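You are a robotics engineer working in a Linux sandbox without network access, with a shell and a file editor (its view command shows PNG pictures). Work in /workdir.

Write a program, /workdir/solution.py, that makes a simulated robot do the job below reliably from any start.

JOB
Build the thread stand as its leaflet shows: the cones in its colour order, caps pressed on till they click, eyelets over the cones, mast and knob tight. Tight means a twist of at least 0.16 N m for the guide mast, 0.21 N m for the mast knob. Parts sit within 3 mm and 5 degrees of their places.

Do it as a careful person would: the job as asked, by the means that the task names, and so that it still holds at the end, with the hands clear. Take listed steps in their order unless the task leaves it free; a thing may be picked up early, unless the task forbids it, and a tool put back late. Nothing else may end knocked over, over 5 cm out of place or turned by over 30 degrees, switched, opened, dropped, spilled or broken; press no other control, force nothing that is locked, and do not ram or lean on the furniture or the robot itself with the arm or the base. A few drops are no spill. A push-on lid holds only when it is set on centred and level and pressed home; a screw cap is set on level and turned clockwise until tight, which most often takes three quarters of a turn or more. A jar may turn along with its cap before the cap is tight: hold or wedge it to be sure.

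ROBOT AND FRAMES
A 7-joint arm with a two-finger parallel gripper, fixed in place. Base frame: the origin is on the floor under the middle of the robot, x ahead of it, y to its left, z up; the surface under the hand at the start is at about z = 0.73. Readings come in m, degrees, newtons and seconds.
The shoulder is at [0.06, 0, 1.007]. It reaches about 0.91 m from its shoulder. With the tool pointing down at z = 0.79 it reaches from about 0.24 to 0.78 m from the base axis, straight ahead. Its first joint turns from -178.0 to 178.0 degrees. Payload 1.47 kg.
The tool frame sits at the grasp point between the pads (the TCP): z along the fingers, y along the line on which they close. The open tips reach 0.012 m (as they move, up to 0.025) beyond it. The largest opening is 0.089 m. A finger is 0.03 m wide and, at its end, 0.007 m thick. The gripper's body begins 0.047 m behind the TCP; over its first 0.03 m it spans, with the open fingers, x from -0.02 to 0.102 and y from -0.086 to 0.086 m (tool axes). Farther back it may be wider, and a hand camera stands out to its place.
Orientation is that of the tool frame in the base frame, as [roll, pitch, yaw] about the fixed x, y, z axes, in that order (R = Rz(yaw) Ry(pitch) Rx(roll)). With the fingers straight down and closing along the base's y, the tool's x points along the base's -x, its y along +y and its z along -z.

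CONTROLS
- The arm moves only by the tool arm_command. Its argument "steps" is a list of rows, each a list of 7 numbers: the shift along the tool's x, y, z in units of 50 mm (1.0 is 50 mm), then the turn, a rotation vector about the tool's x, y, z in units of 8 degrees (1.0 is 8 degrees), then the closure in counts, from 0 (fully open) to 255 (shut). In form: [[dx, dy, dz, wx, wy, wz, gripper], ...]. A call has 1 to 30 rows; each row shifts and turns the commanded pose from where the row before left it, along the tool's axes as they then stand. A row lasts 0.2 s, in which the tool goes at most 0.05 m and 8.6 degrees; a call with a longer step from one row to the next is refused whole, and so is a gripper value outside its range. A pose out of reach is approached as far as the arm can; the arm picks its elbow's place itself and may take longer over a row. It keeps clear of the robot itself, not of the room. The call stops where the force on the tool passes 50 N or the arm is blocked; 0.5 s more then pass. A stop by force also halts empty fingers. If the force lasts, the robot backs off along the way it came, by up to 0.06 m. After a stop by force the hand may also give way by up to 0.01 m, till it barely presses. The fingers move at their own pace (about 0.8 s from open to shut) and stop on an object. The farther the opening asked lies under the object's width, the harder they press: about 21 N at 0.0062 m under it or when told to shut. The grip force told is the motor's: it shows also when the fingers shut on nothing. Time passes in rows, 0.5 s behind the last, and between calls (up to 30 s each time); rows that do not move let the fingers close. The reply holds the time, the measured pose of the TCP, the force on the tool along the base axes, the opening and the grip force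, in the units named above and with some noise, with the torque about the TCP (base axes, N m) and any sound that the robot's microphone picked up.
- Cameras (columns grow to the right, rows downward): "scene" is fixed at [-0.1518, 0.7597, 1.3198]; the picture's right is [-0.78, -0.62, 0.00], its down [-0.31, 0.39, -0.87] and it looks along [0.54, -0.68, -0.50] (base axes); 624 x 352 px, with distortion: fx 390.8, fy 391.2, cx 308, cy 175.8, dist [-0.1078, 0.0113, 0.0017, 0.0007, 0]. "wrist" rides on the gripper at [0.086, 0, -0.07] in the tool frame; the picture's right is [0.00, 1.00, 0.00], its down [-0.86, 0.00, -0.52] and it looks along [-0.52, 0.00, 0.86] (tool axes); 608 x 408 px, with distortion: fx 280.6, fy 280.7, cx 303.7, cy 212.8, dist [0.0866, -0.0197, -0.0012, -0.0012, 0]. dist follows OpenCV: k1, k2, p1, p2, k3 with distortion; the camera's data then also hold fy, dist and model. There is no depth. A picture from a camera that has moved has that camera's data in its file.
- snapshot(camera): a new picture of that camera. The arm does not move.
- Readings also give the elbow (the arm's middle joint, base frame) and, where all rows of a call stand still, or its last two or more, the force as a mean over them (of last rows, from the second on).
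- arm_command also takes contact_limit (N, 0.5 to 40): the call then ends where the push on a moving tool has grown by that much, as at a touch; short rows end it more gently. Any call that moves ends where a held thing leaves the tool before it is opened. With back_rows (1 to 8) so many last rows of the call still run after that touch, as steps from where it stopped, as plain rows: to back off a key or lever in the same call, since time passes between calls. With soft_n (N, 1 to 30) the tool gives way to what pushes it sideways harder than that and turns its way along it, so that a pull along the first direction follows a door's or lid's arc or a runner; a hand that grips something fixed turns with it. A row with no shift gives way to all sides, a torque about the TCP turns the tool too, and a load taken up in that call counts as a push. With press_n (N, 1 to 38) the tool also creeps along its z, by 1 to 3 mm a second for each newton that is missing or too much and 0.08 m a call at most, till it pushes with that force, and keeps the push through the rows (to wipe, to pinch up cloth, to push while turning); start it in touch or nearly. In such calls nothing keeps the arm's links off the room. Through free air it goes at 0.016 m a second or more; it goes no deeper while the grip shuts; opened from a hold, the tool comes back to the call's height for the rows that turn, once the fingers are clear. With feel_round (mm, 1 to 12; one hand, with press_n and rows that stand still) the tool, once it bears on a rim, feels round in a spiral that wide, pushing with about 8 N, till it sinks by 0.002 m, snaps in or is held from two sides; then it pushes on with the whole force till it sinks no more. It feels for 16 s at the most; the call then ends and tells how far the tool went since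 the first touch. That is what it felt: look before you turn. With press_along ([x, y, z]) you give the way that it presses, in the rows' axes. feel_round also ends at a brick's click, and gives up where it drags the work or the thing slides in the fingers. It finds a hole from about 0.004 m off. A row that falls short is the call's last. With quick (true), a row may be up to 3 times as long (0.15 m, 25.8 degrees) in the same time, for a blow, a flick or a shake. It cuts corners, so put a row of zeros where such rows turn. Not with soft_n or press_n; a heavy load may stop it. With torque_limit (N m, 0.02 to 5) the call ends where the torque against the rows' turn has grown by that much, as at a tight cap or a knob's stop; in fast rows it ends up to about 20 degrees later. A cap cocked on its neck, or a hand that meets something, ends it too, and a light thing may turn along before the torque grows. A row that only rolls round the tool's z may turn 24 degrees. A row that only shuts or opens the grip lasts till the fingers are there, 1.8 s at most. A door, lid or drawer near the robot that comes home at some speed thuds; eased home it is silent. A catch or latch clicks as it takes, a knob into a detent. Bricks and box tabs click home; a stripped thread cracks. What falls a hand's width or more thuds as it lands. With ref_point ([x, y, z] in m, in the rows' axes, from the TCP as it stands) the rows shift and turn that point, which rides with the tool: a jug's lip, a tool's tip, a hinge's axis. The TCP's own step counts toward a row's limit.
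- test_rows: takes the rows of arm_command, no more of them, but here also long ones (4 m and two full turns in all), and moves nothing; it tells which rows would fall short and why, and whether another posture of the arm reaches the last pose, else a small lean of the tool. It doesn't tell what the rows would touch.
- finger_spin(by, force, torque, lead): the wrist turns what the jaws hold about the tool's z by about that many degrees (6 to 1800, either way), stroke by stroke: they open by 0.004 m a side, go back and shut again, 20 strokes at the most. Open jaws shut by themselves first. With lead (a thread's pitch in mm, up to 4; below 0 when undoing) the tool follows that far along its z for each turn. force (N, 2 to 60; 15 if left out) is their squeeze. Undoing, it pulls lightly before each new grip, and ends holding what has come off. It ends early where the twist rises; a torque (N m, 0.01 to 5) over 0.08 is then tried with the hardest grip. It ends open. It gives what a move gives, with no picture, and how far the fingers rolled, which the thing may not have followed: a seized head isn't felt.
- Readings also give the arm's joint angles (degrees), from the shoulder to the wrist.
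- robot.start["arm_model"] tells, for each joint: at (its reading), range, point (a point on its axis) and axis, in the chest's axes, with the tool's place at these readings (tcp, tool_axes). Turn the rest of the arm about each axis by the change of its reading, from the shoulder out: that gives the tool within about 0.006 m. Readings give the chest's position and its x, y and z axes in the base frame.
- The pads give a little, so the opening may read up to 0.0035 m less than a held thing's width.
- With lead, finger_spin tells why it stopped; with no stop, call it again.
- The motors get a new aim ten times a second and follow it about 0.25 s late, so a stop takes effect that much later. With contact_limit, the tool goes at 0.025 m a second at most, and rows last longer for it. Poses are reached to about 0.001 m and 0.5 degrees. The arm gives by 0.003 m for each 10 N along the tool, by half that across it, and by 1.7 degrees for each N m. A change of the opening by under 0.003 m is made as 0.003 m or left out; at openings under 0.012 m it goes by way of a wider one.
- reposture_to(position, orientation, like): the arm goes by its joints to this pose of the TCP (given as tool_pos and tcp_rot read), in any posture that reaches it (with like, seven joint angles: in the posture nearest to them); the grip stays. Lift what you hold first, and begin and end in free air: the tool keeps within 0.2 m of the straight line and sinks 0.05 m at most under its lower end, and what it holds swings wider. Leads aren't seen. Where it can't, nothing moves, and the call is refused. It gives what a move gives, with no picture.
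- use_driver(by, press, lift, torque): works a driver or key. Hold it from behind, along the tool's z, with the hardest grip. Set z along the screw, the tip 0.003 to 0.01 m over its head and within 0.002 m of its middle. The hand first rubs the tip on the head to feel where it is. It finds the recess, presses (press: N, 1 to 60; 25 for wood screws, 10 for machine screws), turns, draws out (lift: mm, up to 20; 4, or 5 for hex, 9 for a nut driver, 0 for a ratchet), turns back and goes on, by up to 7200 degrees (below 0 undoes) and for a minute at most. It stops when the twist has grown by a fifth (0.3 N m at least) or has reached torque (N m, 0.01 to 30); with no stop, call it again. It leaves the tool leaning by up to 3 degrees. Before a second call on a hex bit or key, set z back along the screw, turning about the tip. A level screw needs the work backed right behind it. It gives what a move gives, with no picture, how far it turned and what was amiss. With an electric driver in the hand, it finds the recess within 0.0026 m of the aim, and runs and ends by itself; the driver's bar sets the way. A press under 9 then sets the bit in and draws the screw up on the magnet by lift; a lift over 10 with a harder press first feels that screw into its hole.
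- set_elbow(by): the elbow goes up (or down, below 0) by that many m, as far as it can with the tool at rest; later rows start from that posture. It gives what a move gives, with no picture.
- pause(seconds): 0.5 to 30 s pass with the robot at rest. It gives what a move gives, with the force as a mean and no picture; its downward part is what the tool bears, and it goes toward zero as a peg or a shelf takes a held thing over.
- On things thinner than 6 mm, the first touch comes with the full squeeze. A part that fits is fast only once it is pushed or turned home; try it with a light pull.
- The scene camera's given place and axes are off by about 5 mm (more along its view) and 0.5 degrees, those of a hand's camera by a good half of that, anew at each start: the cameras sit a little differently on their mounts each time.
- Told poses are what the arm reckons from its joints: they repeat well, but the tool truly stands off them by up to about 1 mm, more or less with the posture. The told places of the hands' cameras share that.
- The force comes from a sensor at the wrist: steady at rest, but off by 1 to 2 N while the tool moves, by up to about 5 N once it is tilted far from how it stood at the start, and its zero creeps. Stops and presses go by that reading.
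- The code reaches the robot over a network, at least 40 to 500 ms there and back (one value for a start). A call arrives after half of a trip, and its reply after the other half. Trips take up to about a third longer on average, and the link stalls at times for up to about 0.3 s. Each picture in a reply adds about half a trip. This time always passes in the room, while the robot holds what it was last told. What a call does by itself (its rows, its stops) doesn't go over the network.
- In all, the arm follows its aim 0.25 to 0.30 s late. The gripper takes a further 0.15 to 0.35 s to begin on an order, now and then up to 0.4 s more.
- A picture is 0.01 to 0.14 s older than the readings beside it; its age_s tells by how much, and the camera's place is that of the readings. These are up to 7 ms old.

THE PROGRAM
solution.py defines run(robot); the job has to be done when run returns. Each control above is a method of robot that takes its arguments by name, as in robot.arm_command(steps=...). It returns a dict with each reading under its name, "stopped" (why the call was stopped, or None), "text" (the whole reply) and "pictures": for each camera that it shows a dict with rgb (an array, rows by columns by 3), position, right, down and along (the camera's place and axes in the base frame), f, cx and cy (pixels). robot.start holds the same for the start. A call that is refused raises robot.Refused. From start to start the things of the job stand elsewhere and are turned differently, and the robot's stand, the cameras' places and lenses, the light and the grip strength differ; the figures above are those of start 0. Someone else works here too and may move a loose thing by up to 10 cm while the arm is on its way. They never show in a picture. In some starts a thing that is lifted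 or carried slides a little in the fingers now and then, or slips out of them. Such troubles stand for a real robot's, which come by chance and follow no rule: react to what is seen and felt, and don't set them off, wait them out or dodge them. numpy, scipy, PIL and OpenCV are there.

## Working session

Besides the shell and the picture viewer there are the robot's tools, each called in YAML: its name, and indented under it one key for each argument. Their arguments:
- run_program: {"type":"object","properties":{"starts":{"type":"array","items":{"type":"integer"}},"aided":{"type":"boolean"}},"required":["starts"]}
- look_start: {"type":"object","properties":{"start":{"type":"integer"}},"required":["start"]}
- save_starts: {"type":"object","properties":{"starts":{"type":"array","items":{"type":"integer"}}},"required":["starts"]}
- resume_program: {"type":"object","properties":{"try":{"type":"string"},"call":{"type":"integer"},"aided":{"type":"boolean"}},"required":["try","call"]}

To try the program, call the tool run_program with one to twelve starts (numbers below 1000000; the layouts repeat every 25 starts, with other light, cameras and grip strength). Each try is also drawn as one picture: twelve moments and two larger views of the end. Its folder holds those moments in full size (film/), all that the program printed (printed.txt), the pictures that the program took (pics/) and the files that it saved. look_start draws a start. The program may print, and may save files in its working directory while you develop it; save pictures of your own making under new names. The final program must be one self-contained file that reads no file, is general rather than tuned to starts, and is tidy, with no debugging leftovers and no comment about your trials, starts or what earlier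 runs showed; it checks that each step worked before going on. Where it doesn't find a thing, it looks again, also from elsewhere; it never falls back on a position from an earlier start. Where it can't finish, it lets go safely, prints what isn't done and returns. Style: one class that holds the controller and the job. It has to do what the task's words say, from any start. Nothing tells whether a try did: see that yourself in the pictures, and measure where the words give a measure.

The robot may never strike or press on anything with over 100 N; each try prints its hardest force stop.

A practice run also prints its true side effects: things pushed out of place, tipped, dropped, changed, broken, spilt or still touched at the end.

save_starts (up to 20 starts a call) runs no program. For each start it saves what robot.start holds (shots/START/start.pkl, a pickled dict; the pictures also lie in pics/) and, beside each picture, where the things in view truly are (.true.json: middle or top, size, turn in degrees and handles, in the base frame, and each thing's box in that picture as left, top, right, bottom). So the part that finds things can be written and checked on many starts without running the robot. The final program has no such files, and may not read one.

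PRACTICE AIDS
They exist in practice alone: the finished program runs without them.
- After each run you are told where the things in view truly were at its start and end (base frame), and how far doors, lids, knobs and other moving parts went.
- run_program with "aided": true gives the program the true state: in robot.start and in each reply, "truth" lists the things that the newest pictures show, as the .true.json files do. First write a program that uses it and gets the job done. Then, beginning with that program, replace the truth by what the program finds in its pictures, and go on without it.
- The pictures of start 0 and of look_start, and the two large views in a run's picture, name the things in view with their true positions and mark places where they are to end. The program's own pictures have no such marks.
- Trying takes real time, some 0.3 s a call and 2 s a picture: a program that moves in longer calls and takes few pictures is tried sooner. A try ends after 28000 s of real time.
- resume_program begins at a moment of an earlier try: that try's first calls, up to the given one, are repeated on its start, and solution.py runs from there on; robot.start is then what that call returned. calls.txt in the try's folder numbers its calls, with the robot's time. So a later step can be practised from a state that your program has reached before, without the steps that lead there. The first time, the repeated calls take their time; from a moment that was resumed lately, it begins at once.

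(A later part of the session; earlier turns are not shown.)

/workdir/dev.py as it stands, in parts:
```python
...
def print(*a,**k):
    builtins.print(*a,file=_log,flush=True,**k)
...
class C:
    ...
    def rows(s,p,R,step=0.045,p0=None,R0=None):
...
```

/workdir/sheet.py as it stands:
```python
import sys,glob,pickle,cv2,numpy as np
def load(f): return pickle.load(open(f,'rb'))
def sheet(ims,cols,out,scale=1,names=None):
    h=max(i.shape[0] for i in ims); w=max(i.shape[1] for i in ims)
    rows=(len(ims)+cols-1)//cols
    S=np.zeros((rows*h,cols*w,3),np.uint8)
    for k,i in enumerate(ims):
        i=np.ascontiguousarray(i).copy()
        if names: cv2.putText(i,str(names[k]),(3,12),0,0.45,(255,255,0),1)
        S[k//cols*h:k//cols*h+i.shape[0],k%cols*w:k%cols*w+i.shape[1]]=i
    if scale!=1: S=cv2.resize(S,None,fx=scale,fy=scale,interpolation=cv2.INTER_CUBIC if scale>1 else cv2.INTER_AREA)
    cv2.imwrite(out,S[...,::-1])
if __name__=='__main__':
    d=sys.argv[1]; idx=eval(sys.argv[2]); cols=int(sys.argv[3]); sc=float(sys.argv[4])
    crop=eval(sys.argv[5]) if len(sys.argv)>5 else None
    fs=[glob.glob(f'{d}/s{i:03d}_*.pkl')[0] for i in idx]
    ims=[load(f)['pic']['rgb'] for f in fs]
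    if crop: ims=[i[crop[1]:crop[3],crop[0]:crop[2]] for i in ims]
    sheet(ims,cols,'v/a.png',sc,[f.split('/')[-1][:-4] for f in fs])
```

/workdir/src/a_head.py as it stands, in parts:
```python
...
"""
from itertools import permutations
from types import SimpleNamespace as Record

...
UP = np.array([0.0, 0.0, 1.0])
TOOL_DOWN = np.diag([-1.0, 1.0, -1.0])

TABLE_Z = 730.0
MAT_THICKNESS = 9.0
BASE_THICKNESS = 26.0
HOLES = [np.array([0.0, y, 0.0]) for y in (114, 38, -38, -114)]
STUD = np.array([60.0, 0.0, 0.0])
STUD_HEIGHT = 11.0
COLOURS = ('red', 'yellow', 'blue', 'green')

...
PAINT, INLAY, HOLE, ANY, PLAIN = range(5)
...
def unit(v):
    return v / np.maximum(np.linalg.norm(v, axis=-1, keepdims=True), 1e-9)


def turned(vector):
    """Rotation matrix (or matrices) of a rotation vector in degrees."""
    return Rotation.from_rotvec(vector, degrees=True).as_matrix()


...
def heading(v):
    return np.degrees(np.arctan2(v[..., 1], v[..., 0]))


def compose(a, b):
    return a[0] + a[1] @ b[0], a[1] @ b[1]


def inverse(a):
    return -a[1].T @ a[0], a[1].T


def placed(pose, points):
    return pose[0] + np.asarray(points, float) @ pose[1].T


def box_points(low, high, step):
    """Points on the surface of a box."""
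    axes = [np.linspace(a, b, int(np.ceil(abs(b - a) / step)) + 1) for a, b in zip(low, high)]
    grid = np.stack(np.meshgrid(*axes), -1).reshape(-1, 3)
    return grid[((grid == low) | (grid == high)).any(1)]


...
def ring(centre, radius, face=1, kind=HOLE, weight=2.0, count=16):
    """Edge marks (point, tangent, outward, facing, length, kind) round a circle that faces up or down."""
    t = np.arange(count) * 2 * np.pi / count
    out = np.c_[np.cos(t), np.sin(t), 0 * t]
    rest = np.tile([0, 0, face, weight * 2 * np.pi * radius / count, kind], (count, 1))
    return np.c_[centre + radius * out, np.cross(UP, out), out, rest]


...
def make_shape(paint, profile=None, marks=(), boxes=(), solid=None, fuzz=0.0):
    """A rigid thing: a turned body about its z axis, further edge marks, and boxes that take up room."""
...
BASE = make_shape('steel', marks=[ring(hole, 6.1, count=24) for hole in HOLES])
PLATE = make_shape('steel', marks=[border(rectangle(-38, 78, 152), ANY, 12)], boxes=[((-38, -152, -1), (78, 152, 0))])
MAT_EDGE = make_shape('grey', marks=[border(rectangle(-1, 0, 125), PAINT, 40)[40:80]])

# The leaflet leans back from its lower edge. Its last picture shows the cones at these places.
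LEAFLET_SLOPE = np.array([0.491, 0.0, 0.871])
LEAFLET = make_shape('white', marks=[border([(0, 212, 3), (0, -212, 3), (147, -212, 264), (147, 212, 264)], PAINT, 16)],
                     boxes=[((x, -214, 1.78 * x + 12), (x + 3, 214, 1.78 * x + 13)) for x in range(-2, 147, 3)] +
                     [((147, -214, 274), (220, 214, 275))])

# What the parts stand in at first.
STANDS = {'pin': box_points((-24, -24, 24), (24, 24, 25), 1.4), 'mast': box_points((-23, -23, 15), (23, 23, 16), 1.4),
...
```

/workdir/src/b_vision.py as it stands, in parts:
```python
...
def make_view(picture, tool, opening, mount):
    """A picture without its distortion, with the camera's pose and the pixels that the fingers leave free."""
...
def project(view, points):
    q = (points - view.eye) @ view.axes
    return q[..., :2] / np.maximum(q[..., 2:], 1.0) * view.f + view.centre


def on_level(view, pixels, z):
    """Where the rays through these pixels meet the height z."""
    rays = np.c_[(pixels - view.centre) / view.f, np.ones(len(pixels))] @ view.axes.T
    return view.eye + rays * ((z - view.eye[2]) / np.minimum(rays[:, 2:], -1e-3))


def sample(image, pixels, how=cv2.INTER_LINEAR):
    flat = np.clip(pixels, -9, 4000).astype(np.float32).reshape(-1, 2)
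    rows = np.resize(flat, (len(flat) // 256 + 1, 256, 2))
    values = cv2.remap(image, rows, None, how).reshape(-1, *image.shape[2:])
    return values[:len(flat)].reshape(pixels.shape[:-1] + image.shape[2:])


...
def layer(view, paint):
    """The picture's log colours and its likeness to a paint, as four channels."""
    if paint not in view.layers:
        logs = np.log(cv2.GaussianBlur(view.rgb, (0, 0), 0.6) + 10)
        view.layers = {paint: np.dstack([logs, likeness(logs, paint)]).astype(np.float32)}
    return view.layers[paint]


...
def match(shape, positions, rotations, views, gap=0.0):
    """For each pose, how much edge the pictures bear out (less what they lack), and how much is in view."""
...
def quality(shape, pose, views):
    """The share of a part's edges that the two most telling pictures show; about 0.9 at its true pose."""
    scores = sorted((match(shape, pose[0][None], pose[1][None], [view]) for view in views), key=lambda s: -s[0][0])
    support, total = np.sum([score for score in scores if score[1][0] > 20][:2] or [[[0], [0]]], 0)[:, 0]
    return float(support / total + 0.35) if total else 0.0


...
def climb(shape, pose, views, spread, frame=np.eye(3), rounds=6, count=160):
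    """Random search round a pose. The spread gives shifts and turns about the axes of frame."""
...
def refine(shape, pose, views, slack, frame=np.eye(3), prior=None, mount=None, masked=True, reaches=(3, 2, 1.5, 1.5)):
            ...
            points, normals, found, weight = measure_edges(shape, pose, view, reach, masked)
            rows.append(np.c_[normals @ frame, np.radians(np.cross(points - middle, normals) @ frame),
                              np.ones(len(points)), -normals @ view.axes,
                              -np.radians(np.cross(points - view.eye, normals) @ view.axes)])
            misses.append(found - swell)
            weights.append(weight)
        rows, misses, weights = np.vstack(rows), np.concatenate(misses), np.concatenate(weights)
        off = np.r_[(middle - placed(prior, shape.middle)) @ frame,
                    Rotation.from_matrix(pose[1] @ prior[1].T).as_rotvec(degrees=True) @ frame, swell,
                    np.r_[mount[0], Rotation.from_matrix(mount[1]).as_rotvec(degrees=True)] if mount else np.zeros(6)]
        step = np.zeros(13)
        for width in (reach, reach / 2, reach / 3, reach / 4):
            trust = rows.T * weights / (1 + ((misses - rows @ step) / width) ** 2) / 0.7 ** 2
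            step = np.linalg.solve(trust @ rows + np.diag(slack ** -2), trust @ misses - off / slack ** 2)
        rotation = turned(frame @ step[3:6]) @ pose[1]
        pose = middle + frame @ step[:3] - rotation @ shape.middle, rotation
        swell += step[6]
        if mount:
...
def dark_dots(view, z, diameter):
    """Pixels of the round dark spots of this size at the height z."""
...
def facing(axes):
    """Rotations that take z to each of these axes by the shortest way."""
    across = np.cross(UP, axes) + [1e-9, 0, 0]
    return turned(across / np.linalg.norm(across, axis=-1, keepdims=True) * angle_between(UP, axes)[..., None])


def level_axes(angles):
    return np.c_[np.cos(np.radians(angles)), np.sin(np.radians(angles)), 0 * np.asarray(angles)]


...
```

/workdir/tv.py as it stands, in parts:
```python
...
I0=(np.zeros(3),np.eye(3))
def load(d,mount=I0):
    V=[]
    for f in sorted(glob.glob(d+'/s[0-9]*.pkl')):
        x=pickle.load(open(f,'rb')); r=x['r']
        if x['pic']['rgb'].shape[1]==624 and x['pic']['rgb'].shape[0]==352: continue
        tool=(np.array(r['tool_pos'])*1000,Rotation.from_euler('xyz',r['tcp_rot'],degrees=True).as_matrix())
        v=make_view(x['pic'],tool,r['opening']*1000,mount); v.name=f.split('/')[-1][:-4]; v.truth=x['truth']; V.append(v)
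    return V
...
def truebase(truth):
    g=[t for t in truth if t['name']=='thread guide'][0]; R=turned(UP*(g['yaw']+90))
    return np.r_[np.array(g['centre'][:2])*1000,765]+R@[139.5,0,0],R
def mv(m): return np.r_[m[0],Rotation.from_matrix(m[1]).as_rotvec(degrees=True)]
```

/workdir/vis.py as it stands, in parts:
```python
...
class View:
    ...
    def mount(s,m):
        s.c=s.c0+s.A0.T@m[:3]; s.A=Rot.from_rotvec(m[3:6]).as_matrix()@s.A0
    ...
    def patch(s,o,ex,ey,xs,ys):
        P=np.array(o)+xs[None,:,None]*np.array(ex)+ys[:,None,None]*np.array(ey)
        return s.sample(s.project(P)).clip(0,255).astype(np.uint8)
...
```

```bash
cd /workdir && python3 -c "
import pickle,glob,numpy as np
for d in ('009_start25','009_start75'):
  for f in sorted(glob.glob('runs/'+d+'/s0*.pkl')):
    x=pickle.load(open(f,'rb'))
    print(f[-16:],[(t['name'][-5:],t['centre'],t.get('tilt')) for t in x['truth'] if abs(t['centre'][0]-0.4975)<0.01 and abs(t['centre'][1]-0.1644)<0.01])
print(x['truth'][0]); print(x['r']['text'])
D=pickle.load(open('runs/009_start100/acc.pk','rb'))
from scipy.spatial.transform import Rotation as R
for c,p,r,j in D[:24]:
    e=(np.array(p)-c)*1000; z=R.from_euler('xyz',r,degrees=True).as_matrix()[:,2]
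    print(e.round(1),(e+z*100)[:2].round(1),r,j)
"; tail -5 runs/009_start100/log.txt | cut -c1-900
```

```text
s000_pinheld.pkl [('l pin', [0.498, 0.165, 0.84], 0)]
5/s001_pinin.pkl [('l pin', [0.498, 0.166, 0.815], 2)]
5/s002_pinin.pkl [('l pin', [0.497, 0.164, 0.815], 0)]
003_seatheld.pkl [('l pin', [0.497, 0.164, 0.815], 0), (' seat', [0.497, 0.164, 0.906], 0)]
004_seatdown.pkl [('l pin', [0.497, 0.164, 0.815], 0), (' seat', [0.498, 0.164, 0.776], 0)]
005_seatdown.pkl [('l pin', [0.497, 0.164, 0.815], 0), (' seat', [0.498, 0.164, 0.776], 0)]
006_coneheld.pkl [('l pin', [0.497, 0.164, 0.815], 0), (' seat', [0.498, 0.164, 0.776], 0), (' cone', [0.497, 0.164, 0.956], 0)]
/s007_coneon.pkl [('l pin', [0.497, 0.164, 0.815], 0), (' seat', [0.498, 0.164, 0.776], 0), (' cone', [0.498, 0.164, 0.82], 0)]
/s008_coneon.pkl [('l pin', [0.497, 0.164, 0.815], 0), (' seat', [0.498, 0.164, 0.776], 0), (' cone', [0.498, 0.164, 0.82], 0)]
s009_capheld.pkl [('l pin', [0.497, 0.164, 0.815], 0), (' seat', [0.498, 0.164, 0.776], 0), (' cone', [0.498, 0.164, 0.82], 0), ('l cap', [0.497, 0.164, 0.898], 0)]
5/s010_capon.pkl [('l pin', [0.498, 0.164, 0.815], 0), (' seat', [0.498, 0.164, 0.776], 0), (' cone', [0.498, 0.164, 0.82], 0), ('l cap', [0.498, 0.165, 0.884], 0)]
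5/s011_capon.pkl [('l pin', [0.5, 0.165, 0.815], 3), (' seat', [0.498, 0.165, 0.776], 0), (' cone', [0.5, 0.165, 0.82], 1), ('l cap', [0.502, 0.166, 0.883], 1)]
5/s012_capon.pkl [('l pin', [0.498, 0.165, 0.815], 1), (' seat', [0.498, 0.165, 0.776], 0), (' cone', [0.499, 0.165, 0.82], 0), ('l cap', [0.5, 0.165, 0.883], 1)]
s000_pinheld.pkl [('l pin', [0.498, 0.167, 0.841], 0)]
5/s001_pinin.pkl [('l pin', [0.498, 0.167, 0.835], 2)]
5/s002_pinin.pkl []
003_seatheld.pkl [(' seat', [0.498, 0.165, 0.906], 0)]
004_seatdown.pkl [(' seat', [0.497, 0.166, 0.776], 0)]
005_seatdown.pkl [(' seat', [0.497, 0.166, 0.776], 0)]
006_coneheld.pkl [(' seat', [0.497, 0.166, 0.776], 0), (' cone', [0.499, 0.164, 0.953], 0)]
/s007_coneon.pkl [(' seat', [0.498, 0.166, 0.776], 0), (' cone', [0.498, 0.165, 0.82], 0)]
/s008_coneon.pkl [(' seat', [0.498, 0.166, 0.776], 0), (' cone', [0.498, 0.165, 0.82], 0)]
s009_capheld.pkl [(' seat', [0.498, 0.166, 0.776], 0), (' cone', [0.498, 0.165, 0.82], 0), ('l cap', [0.497, 0.166, 0.894], 0)]
5/s010_capon.pkl [(' seat', [0.498, 0.166, 0.776], 0), (' cone', [0.498, 0.165, 0.82], 0), ('l cap', [0.497, 0.167, 0.881], 0)]
5/s011_capon.pkl [(' seat', [0.499, 0.166, 0.776], 0), (' cone', [0.5, 0.165, 0.82], 0), ('l cap', [0.5, 0.167, 0.881], 0)]
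5/s012_capon.pkl [(' seat', [0.499, 0.166, 0.776], 0), (' cone', [0.5, 0.165, 0.82], 0), ('l cap', [0.5, 0.167, 0.881], 0)]
{'name': 'spool pin', 'centre': [0.428, 0.086, 0.745], 'size': [0.012, 0.012, 0.142], 'yaw': -177.0, 'tilt': 90, 'foot_top_z': [0.737, 0.753]}
t: 122.9
tool_pos: [0.4941, 0.1689, 0.9204]
tcp_rot: [179.8, -0.6, 129.9]
contact_force: [-0.1, 0.3, -0.4]
torque: [-0.04, 0.0, 0.0]
opening: 0.0452
grip_force: 0.0
joint angles: [15.3, 2.2, 5.8, 122.3, 0.5, 55.5, -109.1]
elbow: [0.1201, 0.0219, 1.298]
joints allow a turn about the tool's z of: [280.0, -60.0]
chest position: [0.0, 0.0003, 1.0069]
chest axes: [[1.0, 0.0, 0.0], [0.0, 1.0, 0.0], [0.0, 0.0, 1.0]]
[ 0.6 -0.2  0.2] [0.1 0. ] [-179.8, -0.2, 110.2] [35.4, -6.9, -8.0, 118.8, -0.8, 68.2, -82.4]
[ 0.6 -0.3  0.3] [-0.1 -0.1] [-179.7, -0.2, 110.1] [35.3, -7.1, -8.1, 118.7, -0.8, 68.5, -82.6]
[0.3 0.2 0.3] [-0.3  0.3] [-179.7, -0.2, 110.2] [35.3, -3.7, -8.0, 116.4, -0.3, 67.6, -82.7]
[0.9 0.2 0.4] [0.4 0.4] [-179.8, -0.2, 110.2] [35.3, -3.8, -8.0, 116.5, -0.3, 67.5, -82.7]
[ 0.3 -0.4  1.1] [-0.2 -0.2] [-179.8, -0.2, 110.2] [35.3, -4.4, -7.9, 117.2, -0.4, 67.3, -82.6]
[ 0.8 -0.6  0.6] [ 0.2 -0.4] [-179.7, -0.2, 110.2] [35.3, -4.8, -7.9, 117.8, -0.5, 67.1, -82.6]
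[ 0.5 -0.5 -0. ] [-0.2 -0.3] [-179.7, -0.2, 110.2] [35.7, -3.1, -7.4, 116.4, -0.2, 67.0, -81.9]
[0.2 0.2 0.1] [-0.4  0.4] [-179.7, -0.2, 110.2] [35.7, -3.0, -7.4, 116.2, -0.2, 67.0, -81.9]
[ 0.3 -0.4  0.8] [-0.2 -0.1] [-179.8, -0.2, 110.1] [35.6, -2.9, -7.5, 116.1, -0.1, 67.0, -82.0]
[0.  0.  0.3] [-0.4  0.2] [-179.8, -0.2, 110.2] [35.6, -3.5, -7.4, 116.7, -0.2, 66.9, -81.9]
[0.4 0.1 0.5] [-0.   0.3] [-179.8, -0.2, 110.2] [35.7, -5.3, -7.1, 118.9, -0.5, 66.5, -81.3]
[ 0.3 -0.1  0.4] [-0.2  0.1] [-179.8, -0.2, 110.2] [35.7, -5.3, -7.1, 118.8, -0.4, 66.6, -81.4]
[-0.1 -0.4  0.5] [-0.5 -0.2] [-179.8, -0.2, 110.2] [35.7, -5.5, -7.1, 118.9, -0.5, 66.7, -81.3]
[ 0.1 -0.6  0.4] [-0.5 -0.4] [-179.7, -0.2, 110.1] [35.4, -5.2, -7.5, 117.9, -0.5, 67.5, -82.1]
[ 0.7 -0.3  0.4] [ 0.1 -0.2] [-179.7, -0.2, 110.1] [35.3, -2.2, -7.5, 114.2, -0.1, 68.2, -82.3]
[ 0.2 -0.1  0.2] [-0.2  0.1] [-179.8, -0.2, 110.2] [35.3, -2.3, -7.4, 114.1, -0.1, 68.4, -82.2]
[ 0. -0.  1.] [-0.6  0.1] [-179.7, -0.2, 110.2] [35.4, -1.9, -7.3, 113.5, 0.0, 68.6, -82.2]
[ 0.2 -0.1  0. ] [-0.3  0.1] [-179.8, -0.2, 110.2] [35.4, -2.5, -7.2, 114.0, -0.1, 68.7, -81.9]
[ 0.  -0.1  0.2] [-0.4  0.1] [-179.8, -0.2, 110.2] [36.0, -4.5, -6.4, 115.4, -0.3, 69.2, -80.5]
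[ 0.4 -0.5  0.6] [-0.2 -0.3] [-179.7, -0.2, 110.1] [35.9, -4.5, -6.5, 115.4, -0.3, 69.3, -80.6]
[ 0.2 -0.5  0.1] [-0.2 -0.3] [-179.8, -0.2, 110.1] [35.8, -4.8, -6.5, 115.5, -0.3, 69.4, -80.7]
[ 0.2 -0.3  1.1] [-0.2 -0.1] [-179.8, -0.2, 110.2] [35.9, -4.9, -6.4, 115.6, -0.3, 69.4, -80.5]
[0.3 0.3 1.2] [-0.3  0.4] [-179.7, -0.2, 110.2] [36.0, -1.0, -6.2, 110.3, 0.1, 70.9, -80.4]
[ 0.1 -0.2  0.3] [-0.5 -0.1] [-179.7, -0.2, 110.2] [36.0, -1.2, -6.1, 110.7, 0.1, 70.8, -80.3]
cam [0.1023 0.9714 1.0672] [0.233835 0.556365 1.      ]
x t5/5 p 233.7 556.2 1000.6 r -179.8 0.2 117.8 F 0.4 0.1 0.0 Tz 0.01 o88.8/0 J3/7 23 -40
x t6/7 p 233.5 556.2 1000.7 r -179.9 0.0 107.7 F 0.1 0.0 0.0 Tz 0.0 o88.8/0 J3/7 22 -30
x t16/19 p 234.2 556.0 1000.7 r 179.8 0.2 17.6 F 0.2 -0.1 0.1 Tz 0.0 o0.0/23 J3/7 10 58
{'stopped': None, 'text': 'would fall short: row 1, 2, 3 (row 1: the arm is stretched; short by 0.014 m and 0.0 degrees; no clear posture reaches the last pose from here)', 'would fall short': 'row 1, 2, 3 (row 1: the arm is stretched; short by 0.014 m and 0.0 degrees; no clear posture reaches the last pose from here)', 'truth': [{'name': 'spool pin', 'centre': [0.565, -0.151, 0.81], 'size': [0.012, 0.012, 0.142], 'yaw': -90.0, 'tilt': 0, 'foot_top_z': [0.739, 0.881]}, {'name': 'cone seat', 'centre': [0.47, -0.175, 0.751], 'size': [0.056, 0.056, 0.024], 'yaw': -90.0, 'tilt': 0, 'foot_top_z': [0.739, 0.763]}, {'name': 'red thread cone', 'centre': [0.478, 0.33, 0.791], 'size': [0.054, 0.054, 0.104], 'yaw': 125.0, 'tilt': 0, 'foot_top_z': [0.739, 0.843]}, {'name': 'spool pin', 'centre': [0.565, -0.197, 0.81], 'size': [0.012, 0.012, 0.142], 'yaw': -90.0, 'tilt': 0, 'foot_top_z': [0.739, 0.88
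```

```bash
cd /workdir && cat > t9.py <<'E'
from tv import *
M=pickle.load(open('mounts.pk','rb'))
ims=[]
for s in (5,8,11,12,17,18,20,22):
    V=load(f'runs/009_start{s}',M[s][0])[:11]; b=M[s][1]; b=(b[0],turned(UP*heading(b[1][:,0])))
    g=np.stack(np.meshgrid(np.arange(80,220,8),np.arange(-160,160,10),np.arange(-24,25,3)),-1).reshape(-1,3)
    P=placed(b,np.c_[g[:,:2],-35+0*g[:,0]]); R=turned(g[:,2:]*UP)@b[1]
    sup,tot=match(LEAFLET,P,R,V[:6],5); k=sup.argmax(); lf=climb(LEAFLET,(P[k],R[k]),V[:6],[5,5,0,0,0,2])
    u,v=np.meshgrid(np.arange(212,-212,-1.),np.arange(300,0,-1.))
    pts=placed(lf,u[...,None]*np.array([0,1,0])+v[...,None]*LEAFLET_SLOPE+UP*3)
    best=max(V,key=lambda w:(sample(w.free,project(w,pts[::5,::5]),cv2.INTER_NEAREST)>0).mean())
    print(s,best.name,mv(compose(inverse(b),lf)))
    ims.append(sample(best.rgb,project(best,pts),cv2.INTER_CUBIC).clip(0,255).astype(np.uint8))
sheet(ims,4,'v/a.png')
E
python3 t9.py; ls runs/004_start0/pics
```

```text
5 s006_c [178.14 -14.82 -35.     0.     0.    11.66]
8 s006_c [165.85 100.46 -35.     0.     0.     2.03]
11 s000_a [ 167.46 -103.06  -35.      0.      0.      0.66]
12 s000_a [147.58 -15.78 -35.     0.     0.    -0.91]
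17 s006_c [147.77  80.83 -35.     0.     0.    -0.64]
18 s006_c [179.9   93.16 -35.     0.     0.    -9.63]
20 s000_a [149.26 -31.8  -35.     0.     0.    -2.86]
22 s006_c [192.28  19.72 -35.     0.     0.   -10.85]
000_scene.json
000_scene.png
000_wrist.json
000_wrist.png
002_wrist.json
002_wrist.png
005_wrist.json
005_wrist.png
007_wrist.json
007_wrist.png
010_wrist.json
010_wrist.png
012_wrist.json
012_wrist.png
014_wrist.json
014_wrist.png
017_wrist.json
017_wrist.png
```

View /workdir/v/a.png

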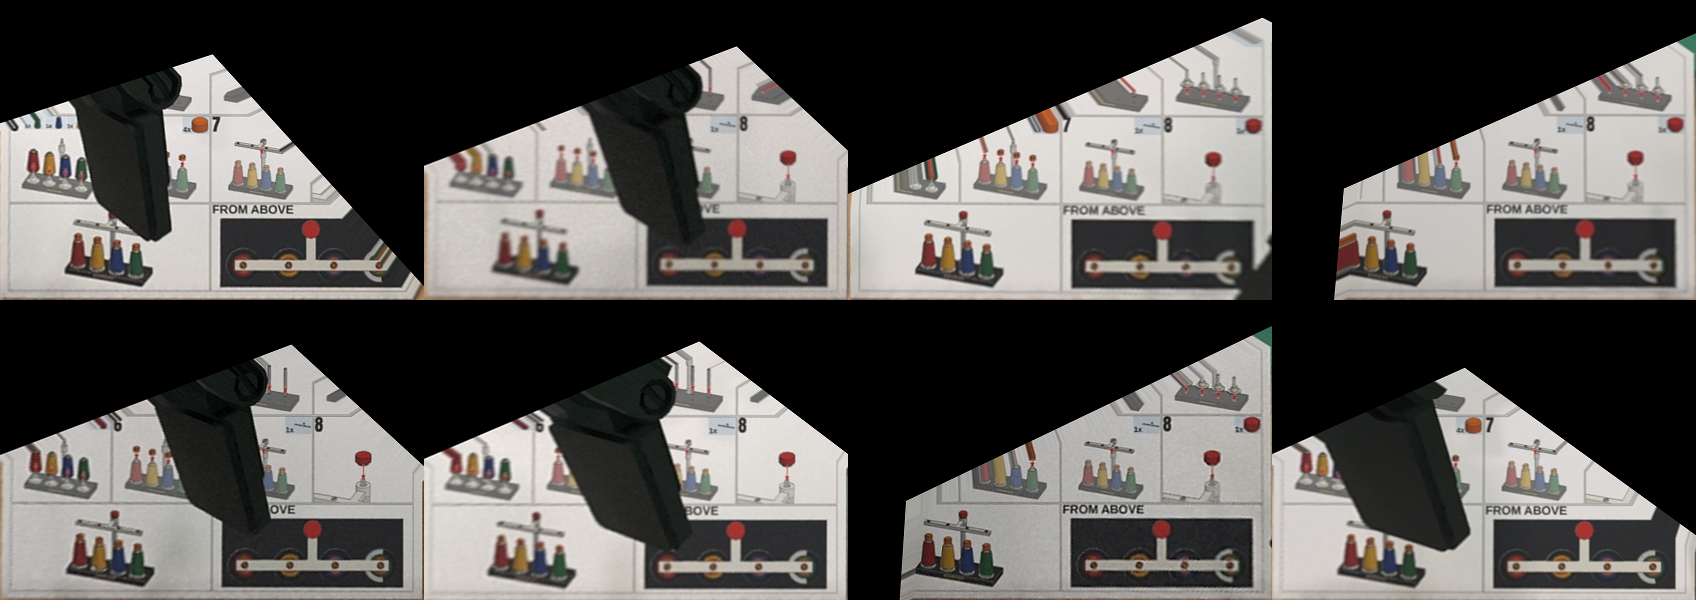

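```bash
cd /workdir && python3 - <<'E'
import re
s=open('src/a_head.py').read()
s=s.replace("from itertools import permutations\n","")
s=s.replace("""TABLE_Z = 730.0
MAT_THICKNESS = 9.0
BASE_THICKNESS = 26.0
""","""CAMERA = np.array([86.0, 0.0, -70.0])
SHOULDER = np.array([60.0, 0.0, 0.0])

TABLE_Z = 730.0
MAT_THICKNESS = 9.0
BASE_THICKNESS = 25.0
""")
s=s.replace("STUD_HEIGHT = 11.0\n","")
s=s.replace("""def box_points(""","""def lifted(pose, height):
    return pose[0] + np.multiply.outer(height, UP), pose[1]


def spun(pose, angles):
    \"\"\"A pose turned about its own z axis by each of these angles.\"\"\"
    return np.tile(pose[0], (len(angles), 1)), pose[1] @ turned(np.multiply.outer(angles, UP))


def rotation_vector(rotation):
    return Rotation.from_matrix(rotation).as_rotvec(degrees=True)


def wrapped(angle):
    return (angle + 180) % 360 - 180


def box_points(""")
s=s.replace("""def placed(pose, points):
    return pose[0] + np.asarray(points, float) @ pose[1].T
""","""def placed(pose, points):
    return pose[0] + np.asarray(points, float) @ pose[1].T
""")
s=s.replace("""# The leaflet leans back from its lower edge. Its last picture shows the cones at these places.
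LEAFLET_SLOPE = np.array([0.491, 0.0, 0.871])
""","""PIN_END = make_shape('steel', [(128, 6), (142, 6)], [ring(UP * 142, 5.8, 1, ANY, 1, 12)])
MAST_END = make_shape('steel', [(192, 3.7), (206, 3.7)], [ring(UP * 206, 3.5, 1, ANY, 1, 12)])

# The leaflet leans back from its lower edge. Its picture of the finished stand shows the cones in this patch.
LEAFLET_CONES = np.array([(0.491 * up, y, 0.871 * up + 3) for up in range(26, 58) for y in range(40, 166)])
""")
s=s[:s.index("# What the parts stand in at first.")]+'''# What the parts stand in or lie on at first, from the mat up.
GUIDE_REST = 12.0
STANDS = {'pin': box_points((-24, -24, 24), (24, 24, 25), 1.4), 'mast': box_points((-23, -23, 15), (23, 23, 16), 1.4),
          'guide': np.vstack([box_points((x0, y - w, 0), (x1, y + w, GUIDE_REST), 1.4)
                              for x0, x1, y, w in ((-19, 19, 0, 20), (-80, -40, 75, 5), (-80, -40, -75, 5))])}


def handling(point, width, bite, leans, rim, entered, home, hover=40, guide_in=0):
    """How a part is held: the point between the pads, the width there, how far the fingertips reach past it and
    how far the hand may lean. How it is fitted, as heights of its foot over the base: where it meets its
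    counterpart, where it is surely on, and where it ends."""
    return Record(point=np.array(point, float), width=width, bite=bite, leans=leans, rim=rim, entered=entered, home=home,
                  hover=hover, guide_in=guide_in)


SLIGHT_LEANS = (0, -10, 10, -20, -30)
STEEP_LEANS = SLIGHT_LEANS + (-40, -50, -60)
HANDLING = {
    'mast': handling((0, 0, 158), 26, 15, (0,), rim=12, entered=7.5, home=0),
    'pin': handling((0, 0, 104), 12, 23, STEEP_LEANS, rim=0, entered=-16, home=-20),
    'seat': handling((0, 0, 16), 32, 10, SLIGHT_LEANS, rim=122, entered=90, home=0, hover=70),
    **dict.fromkeys(COLOURS, handling((0, 0, 86), 42, 12, STEEP_LEANS, rim=122, entered=9, home=4, hover=25)),
    'cap': handling((0, 0, 10), 28, 8, SLIGHT_LEANS, rim=122, entered=115, home=110),
    'guide': handling((-34.5, 0, 7), 16, 5, (0, -10, 10), rim=190, entered=177, home=173, hover=50, guide_in=16),
    'knob': handling((0, 0, 14), 30, 7.5, (0,), rim=206, entered=205, home=193)}
THREAD_PITCH = 1.25
TIGHT = {'mast': 0.25, 'knob': 0.32}
'''
open('src/a_head.py','w').write(s)
s=open('src/b_vision.py').read()
s=s.replace("Rotation.from_matrix(pose[1] @ prior[1].T).as_rotvec(degrees=True)","rotation_vector(pose[1] @ prior[1].T)").replace("Rotation.from_matrix(mount[1]).as_rotvec(degrees=True)","rotation_vector(mount[1])")
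open('src/b_vision.py','w').write(s)
E
cat > src/c_arm.py <<'E'


# ---------------------------------------------------------------- the arm

def tool_axes(bearing, lean):
    """Orientations in which the camera looks along a bearing and the hand leans the same way."""
    return turned(np.multiply.outer(bearing, UP)) @ turned(np.multiply.outer(lean, [0.0, 1.0, 0.0])) @ TOOL_DOWN


def to_polar(positions, rotations):
    """Tool poses as radius, azimuth, height, the camera's bearing against the azimuth, and the lean (x, y)."""
    arm = positions - SHOULDER
    swing = facing(-rotations[..., 2])
    bearing = heading(-(np.swapaxes(swing, -1, -2) @ rotations)[..., 0])
    return np.stack([np.hypot(arm[..., 0], arm[..., 1]), heading(arm), arm[..., 2], (bearing - heading(arm)) % 360,
                     *rotation_vector(swing).T[:2]], -1)


def from_polar(rows):
    radius, azimuth, height, wrist, lean_x, lean_y = rows.T
    return (SHOULDER + radius[:, None] * level_axes(azimuth) + height[:, None] * UP,
            turned(np.c_[lean_x, lean_y, 0 * lean_x]) @ tool_axes(azimuth + wrist, 0.0))


def arm_frames(arm, joints):
    """For rows of joint angles: a point on each joint's axis, these axes, and the tool's poses."""
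    shift, rotation = np.zeros((len(joints), 3)), np.tile(np.eye(3), (len(joints), 1, 1))
    points, axes = [], []
    for point, axis, change in zip(arm.points, arm.axes, (joints - arm.at).T):
        points.append(shift + rotation @ point)
        axes.append(rotation @ axis)
        rotation = rotation @ turned(change[:, None] * axis)
        shift = points[-1] - rotation @ point
    return np.stack(points, 1), np.stack(axes, 1), (shift + rotation @ arm.tool[0], rotation @ arm.tool[1])


def solve_arm(arm, positions, rotations):
    """Joint angles for tool poses with the elbow up, the joints' places, and which poses are well within reach."""
    polar = to_polar(positions, rotations)
    joints = np.array([0, 10, 0, 100, 0, 70, 180.0]) + np.outer(polar[:, 1], np.eye(7)[0]) - np.outer(polar[:, 3], np.eye(7)[6])
    for _ in range(16):
        points, axes, (tcp, tool) = arm_frames(arm, joints)
        miss = np.c_[(positions - tcp) / 300, np.radians(rotation_vector(rotations @ tool.transpose(0, 2, 1)))]
        effect = np.concatenate([np.cross(axes, tcp[:, None] - points) / 300, axes], 2)
        effect[:, 2] = 0
        step = effect @ np.linalg.solve(effect.transpose(0, 2, 1) @ effect + 1e-3 * np.eye(6), miss[..., None])
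        joints += np.degrees(step[..., 0]).clip(-20, 20)
    within = ((joints > arm.ranges[:, 0] + 12) & (joints < arm.ranges[:, 1] - 12)).all(1)
    return joints, points, within & (np.abs(miss).max(1) < 0.003) & (joints[:, 3] > 38) & (joints[:, 5] > 20)


# ---------------------------------------------------------------- the fixed things

def match_base(views):
    """The base's pose from two of its holes and its outline, or None."""
    z = TABLE_Z + MAT_THICKNESS + BASE_THICKNESS
    positions, rotations = [], []
    for view in views:
        dots = on_level(view, dark_dots(view, z, 12.2), z)
        for first, second in np.argwhere(np.abs(np.linalg.norm(dots[:, None] - dots, axis=-1) - 76) < 7):
            rotation = turned(UP * (heading(dots[first] - dots[second]) - 90))
            positions += [dots[first] - rotation @ hole for hole in HOLES[:3]]
            rotations += [rotation] * 3
    if not positions:
        return None
    positions, rotations = np.array(positions), np.array(rotations)
    best = np.argmax(match(BASE, positions, rotations, views, 2.5)[0] + match(PLATE, positions, rotations, views, 5)[0])
    pose = climb(BASE, (positions[best], rotations[best]), views, [1.5, 1.5, 4, 0, 0, 1])
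    outline, shown = match(PLATE, pose[0][None], pose[1][None], views, 4)
    return pose if quality(BASE, pose, views) > 0.8 and shown[0] > 500 and outline[0] > 0.4 * shown[0] else None


def match_mat(base, views):
    """Points on the mat's top, from the four edges round the base."""
    centre, distances, reaches = np.array([-55, 0, -BASE_THICKNESS]), np.arange(100, 520.0), []
    for rotation in spun(base, [0, 90, 180, 270])[1]:
        support, _ = match(MAT_EDGE, placed(base, centre) + distances[:, None] * rotation[:, 0],
                           np.tile(rotation, (len(distances), 1, 1)), views)
        reaches.append(distances[np.convolve(support, [1, 2, 3, 2, 1], 'same').argmax()])
    return placed(base, box_points(centre - [*reaches[2:], 0], centre + [*reaches[:2], 0], 1.4))


def match_leaflet(base, views):
    grid = np.stack(np.meshgrid(np.arange(80, 240, 8), np.arange(-160, 161, 10), np.arange(-24, 25, 3)), -1).reshape(-1, 3)
    positions = placed(base, np.c_[grid[:, :2], np.full(len(grid), -BASE_THICKNESS - MAT_THICKNESS)])
    rotations = turned(grid[:, 2:] * UP) @ base[1]
    best = match(LEAFLET, positions, rotations, views, 5)[0].argmax()
    return climb(LEAFLET, (positions[best], rotations[best]), views, [5, 5, 0, 0, 0, 2])


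def read_colours(leaflet, view):
    """The cones' colours from left to right in the leaflet's picture, or None where it is not plain to see."""
    pixels = project(view, placed(leaflet, LEAFLET_CONES))
    free = sample(view.free, pixels, cv2.INTER_NEAREST) > 0
    sideways = {colour: LEAFLET_CONES[free & (sample(layer(view, colour)[..., 3], pixels) > 1.5), 1] for colour in COLOURS}
    if min(len(ys) for ys in sideways.values()) < 40:
        return None
    order = sorted(COLOURS, key=lambda colour: -np.median(sideways[colour]))
    return order if np.all(np.abs(np.diff([np.median(sideways[colour]) for colour in order]) + 19) < 7) else None
E
cat > t10.py <<'E'
from tv import *
def arm_of(start):
    model=start['arm_model']; chest=np.array(start['chest position'])*1000, np.array(start['chest axes']).T
    return Record(at=np.array(model['at']),ranges=np.array(model['range']),points=placed(chest,np.array(model['point'])*1000),axes=unit(np.array(model['axis'])@chest[1].T),tool=compose(chest,(np.array(model['tcp'])*1000,np.array(model['tool_axes']).T)))
for s in range(29):
    st=pickle.load(open(f'shots/{s}/start.pkl','rb'))
    tool=(np.array(st['tool_pos'])*1000,Rotation.from_euler('xyz',st['tcp_rot'],degrees=True).as_matrix())
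    v=make_view(st['pictures']['wrist'],tool,st['opening']*1000,I0)
    t=time.time(); b=match_base([v])
    import json
    tr=json.load(open(glob.glob(f'shots/{s}/pics/*scene.true.json')[0])); tr=tr['things'] if isinstance(tr,dict) else tr
    try: b0=truebase(tr)
    except Exception: b0=None
    print(s,tool[0].round(),st['joint angles'],len(dark_dots(v,764,12.2)),None if b is None else (mv(compose(inverse(b0),b)) if b0 else 'found'),'%.2f'%(time.time()-t))
arm=arm_of(pickle.load(open(f'shots/0/start.pkl','rb')))
P=np.array([[494.1,168.9,920.4],[563,-151,875],[850,0,770],[800,0,770],[260,0,770]]); R=tool_axes(np.array([-50,-80,180,180,180.]),np.zeros(5))
t=time.time(); j,p,ok=solve_arm(arm,P,R); print(j,ok,time.time()-t)
print(np.abs(from_polar(to_polar(P,R))[1]-R).max(), to_polar(P[0],tool_axes(30.,20.)))
E
python3 t10.py
```

```text
0 [ 398.  356. 1061.] [45.0, 2.2, 1.5, 98.9, -0.1, 78.8, -133.6] 10 [ 2.38  5.26 -7.6   0.    0.    0.67] 0.08
1 [  57.  430. 1069.] [89.6, -9.5, 0.8, 110.5, 0.1, 79.0, -89.8] 12 [-0.98 -3.23  0.26  0.    0.    0.1 ] 0.07
2 [ 439.  124. 1011.] [92.9, -36.7, -59.6, 123.3, -31.7, 79.1, -134.4] 14 [ 1.63 -0.96 -1.55  0.    0.    0.05] 0.07
3 [ 247.  429. 1069.] [65.9, -2.2, 0.6, 102.6, 0.0, 79.6, -113.5] 14 [-0.33 -1.7  -0.68  0.    0.    0.08] 0.07
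4 [ 365.  127. 1010.] [70.7, -38.3, -37.8, 135.8, -22.9, 77.2, -135.4] 10 None 0.07
5 [ 400.  312. 1063.] [41.5, -3.6, 1.0, 105.2, 0.0, 78.3, -137.5] 13 [ 0.99 -2.84 -6.04  0.    0.   -0.1 ] 0.07
6 [ 436.  307. 1020.] [37.1, 1.6, 2.2, 106.4, 0.0, 72.1, -140.6] 12 [-2.12 -0.87 -4.71  0.    0.    0.01] 0.07
7 [ 442.  300. 1020.] [34.8, 1.5, 3.3, 106.5, -0.1, 72.1, -142.1] 11 [-4.66  1.7  -4.6   0.    0.    0.3 ] 0.07
8 [ 455.   85. 1031.] [93.7, -41.7, -61.1, 118.9, -35.8, 85.4, -136.5] 10 [ 2.5   1.87 -6.85  0.    0.    0.14] 0.07
9 [ 457.  -72. 1087.] [-97.2, -43.7, 58.4, 109.4, 36.3, 95.8, 136.6] 9 [ 3.5  -1.69 -6.03  0.    0.   -0.47] 0.07
10 [ 381.  375. 1088.] [49.1, 3.0, 0.3, 93.5, -0.1, 83.5, -130.5] 13 None 0.07
11 [  26.  519. 1054.] [93.7, 8.1, 0.1, 92.8, 0.0, 79.1, -86.2] 5 [-5.35 -1.64 -5.43  0.    0.   -0.01] 0.07
12 [ 192.  432. 1048.] [70.6, -5.4, 2.2, 109.7, 0.2, 75.7, -107.2] 11 [-4.04 -2.32 -3.23  0.    0.   -0.05] 0.07
13 [458. -73. 996.] [-97.4, -50.2, 64.7, 122.8, 44.1, 86.0, 132.3] 10 [-2.76  3.77 -3.93  0.    0.   -0.3 ] 0.07
14 [ 436.  135. 1000.] [94.2, -36.2, -60.4, 124.8, -31.8, 77.2, -133.0] 8 [-2.68 -6.6   1.98  0.    0.    0.04] 0.07
15 [ 411.  213. 1070.] [57.6, -14.6, -23.0, 113.9, -5.7, 79.6, -143.6] 8 [-5.21  0.82 -4.39  0.    0.   -0.48] 0.07
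16 [460.  48. 999.] [89.8, -44.8, -63.9, 123.3, -39.7, 82.5, -139.3] 5 None 0.07
17 [ 248. -400. 1024.] [-63.5, -7.0, -1.2, 115.1, -0.1, 71.9, 115.4] 11 [-5.58 -2.67 -7.29  0.    0.    0.87] 0.07
18 [ 382.   88. 1090.] [82.0, -45.2, -42.7, 121.1, -29.0, 94.7, -133.4] 7 [ -0.24  -1.33 -10.03   0.     0.    -0.46] 0.07
19 [ 438.  305. 1010.] [34.6, 1.7, 4.4, 107.8, -0.2, 70.6, -141.0] 6 [ 2.45 -2.99 -2.66  0.    0.   -0.37] 0.07
20 [471. 252. 996.] [22.8, 1.3, 8.9, 110.6, -0.3, 68.1, -148.2] 6 None 0.07
21 [ 404. -225. 1070.] [-40.4, -13.3, 6.4, 113.9, 1.4, 79.3, 145.5] 12 [-0.99 -2.51 -8.7   0.    0.   -0.18] 0.07
22 [ 368.  387. 1078.] [50.6, 3.1, 0.9, 95.1, -0.1, 81.7, -128.5] 12 [-2.76 -4.86  0.33  0.    0.    0.07] 0.08
23 [ 414.  206. 1036.] [60.1, -15.1, -26.4, 119.6, -7.0, 74.2, -143.7] 15 [ 3.1  -4.17 -6.83  0.    0.   -0.88] 0.08
24 [ 458.   69. 1025.] [92.3, -43.2, -61.7, 119.7, -37.2, 85.5, -137.7] 8 [ 0.28 -0.69 -6.89  0.    0.   -0.26] 0.07
25 [ 460.  -52. 1000.] [-95.1, -51.3, 64.2, 122.3, 44.7, 87.3, 134.5] 11 [ 1.08 -0.94 -5.94  0.    0.    0.09] 0.08
26 [ 233.  440. 1049.] [67.5, -1.4, 1.0, 105.0, 0.0, 76.4, -111.5] 9 [-1.25  1.1   0.93  0.    0.    0.03] 0.07
27 [ 413. -209. 1022.] [-41.0, -13.3, 9.4, 121.7, 2.2, 71.5, 147.4] 8 None 0.07
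28 [ 498.  -33. 1043.] [84.8, -37.0, -68.6, 110.8, -34.3, 85.5, -156.0] 5 None 0.07
[[  21.27    2.24    0.    122.34   -0.     55.42 -108.73]
 [ -16.7    16.28    0.    112.08   -0.     51.64 -116.69]
 [   0.01   90.      0.     20.     -0.01  101.86    0.01]
 [   0.01   82.82    0.     20.     -0.     81.03    0.01]
 [   0.05  -29.69    0.    182.88    0.     26.81    0.05]] [ True  True False False False] 0.004835367202758789
4.996003610813204e-16 [465.8   21.26 920.4    8.74 -10.    17.32]
```

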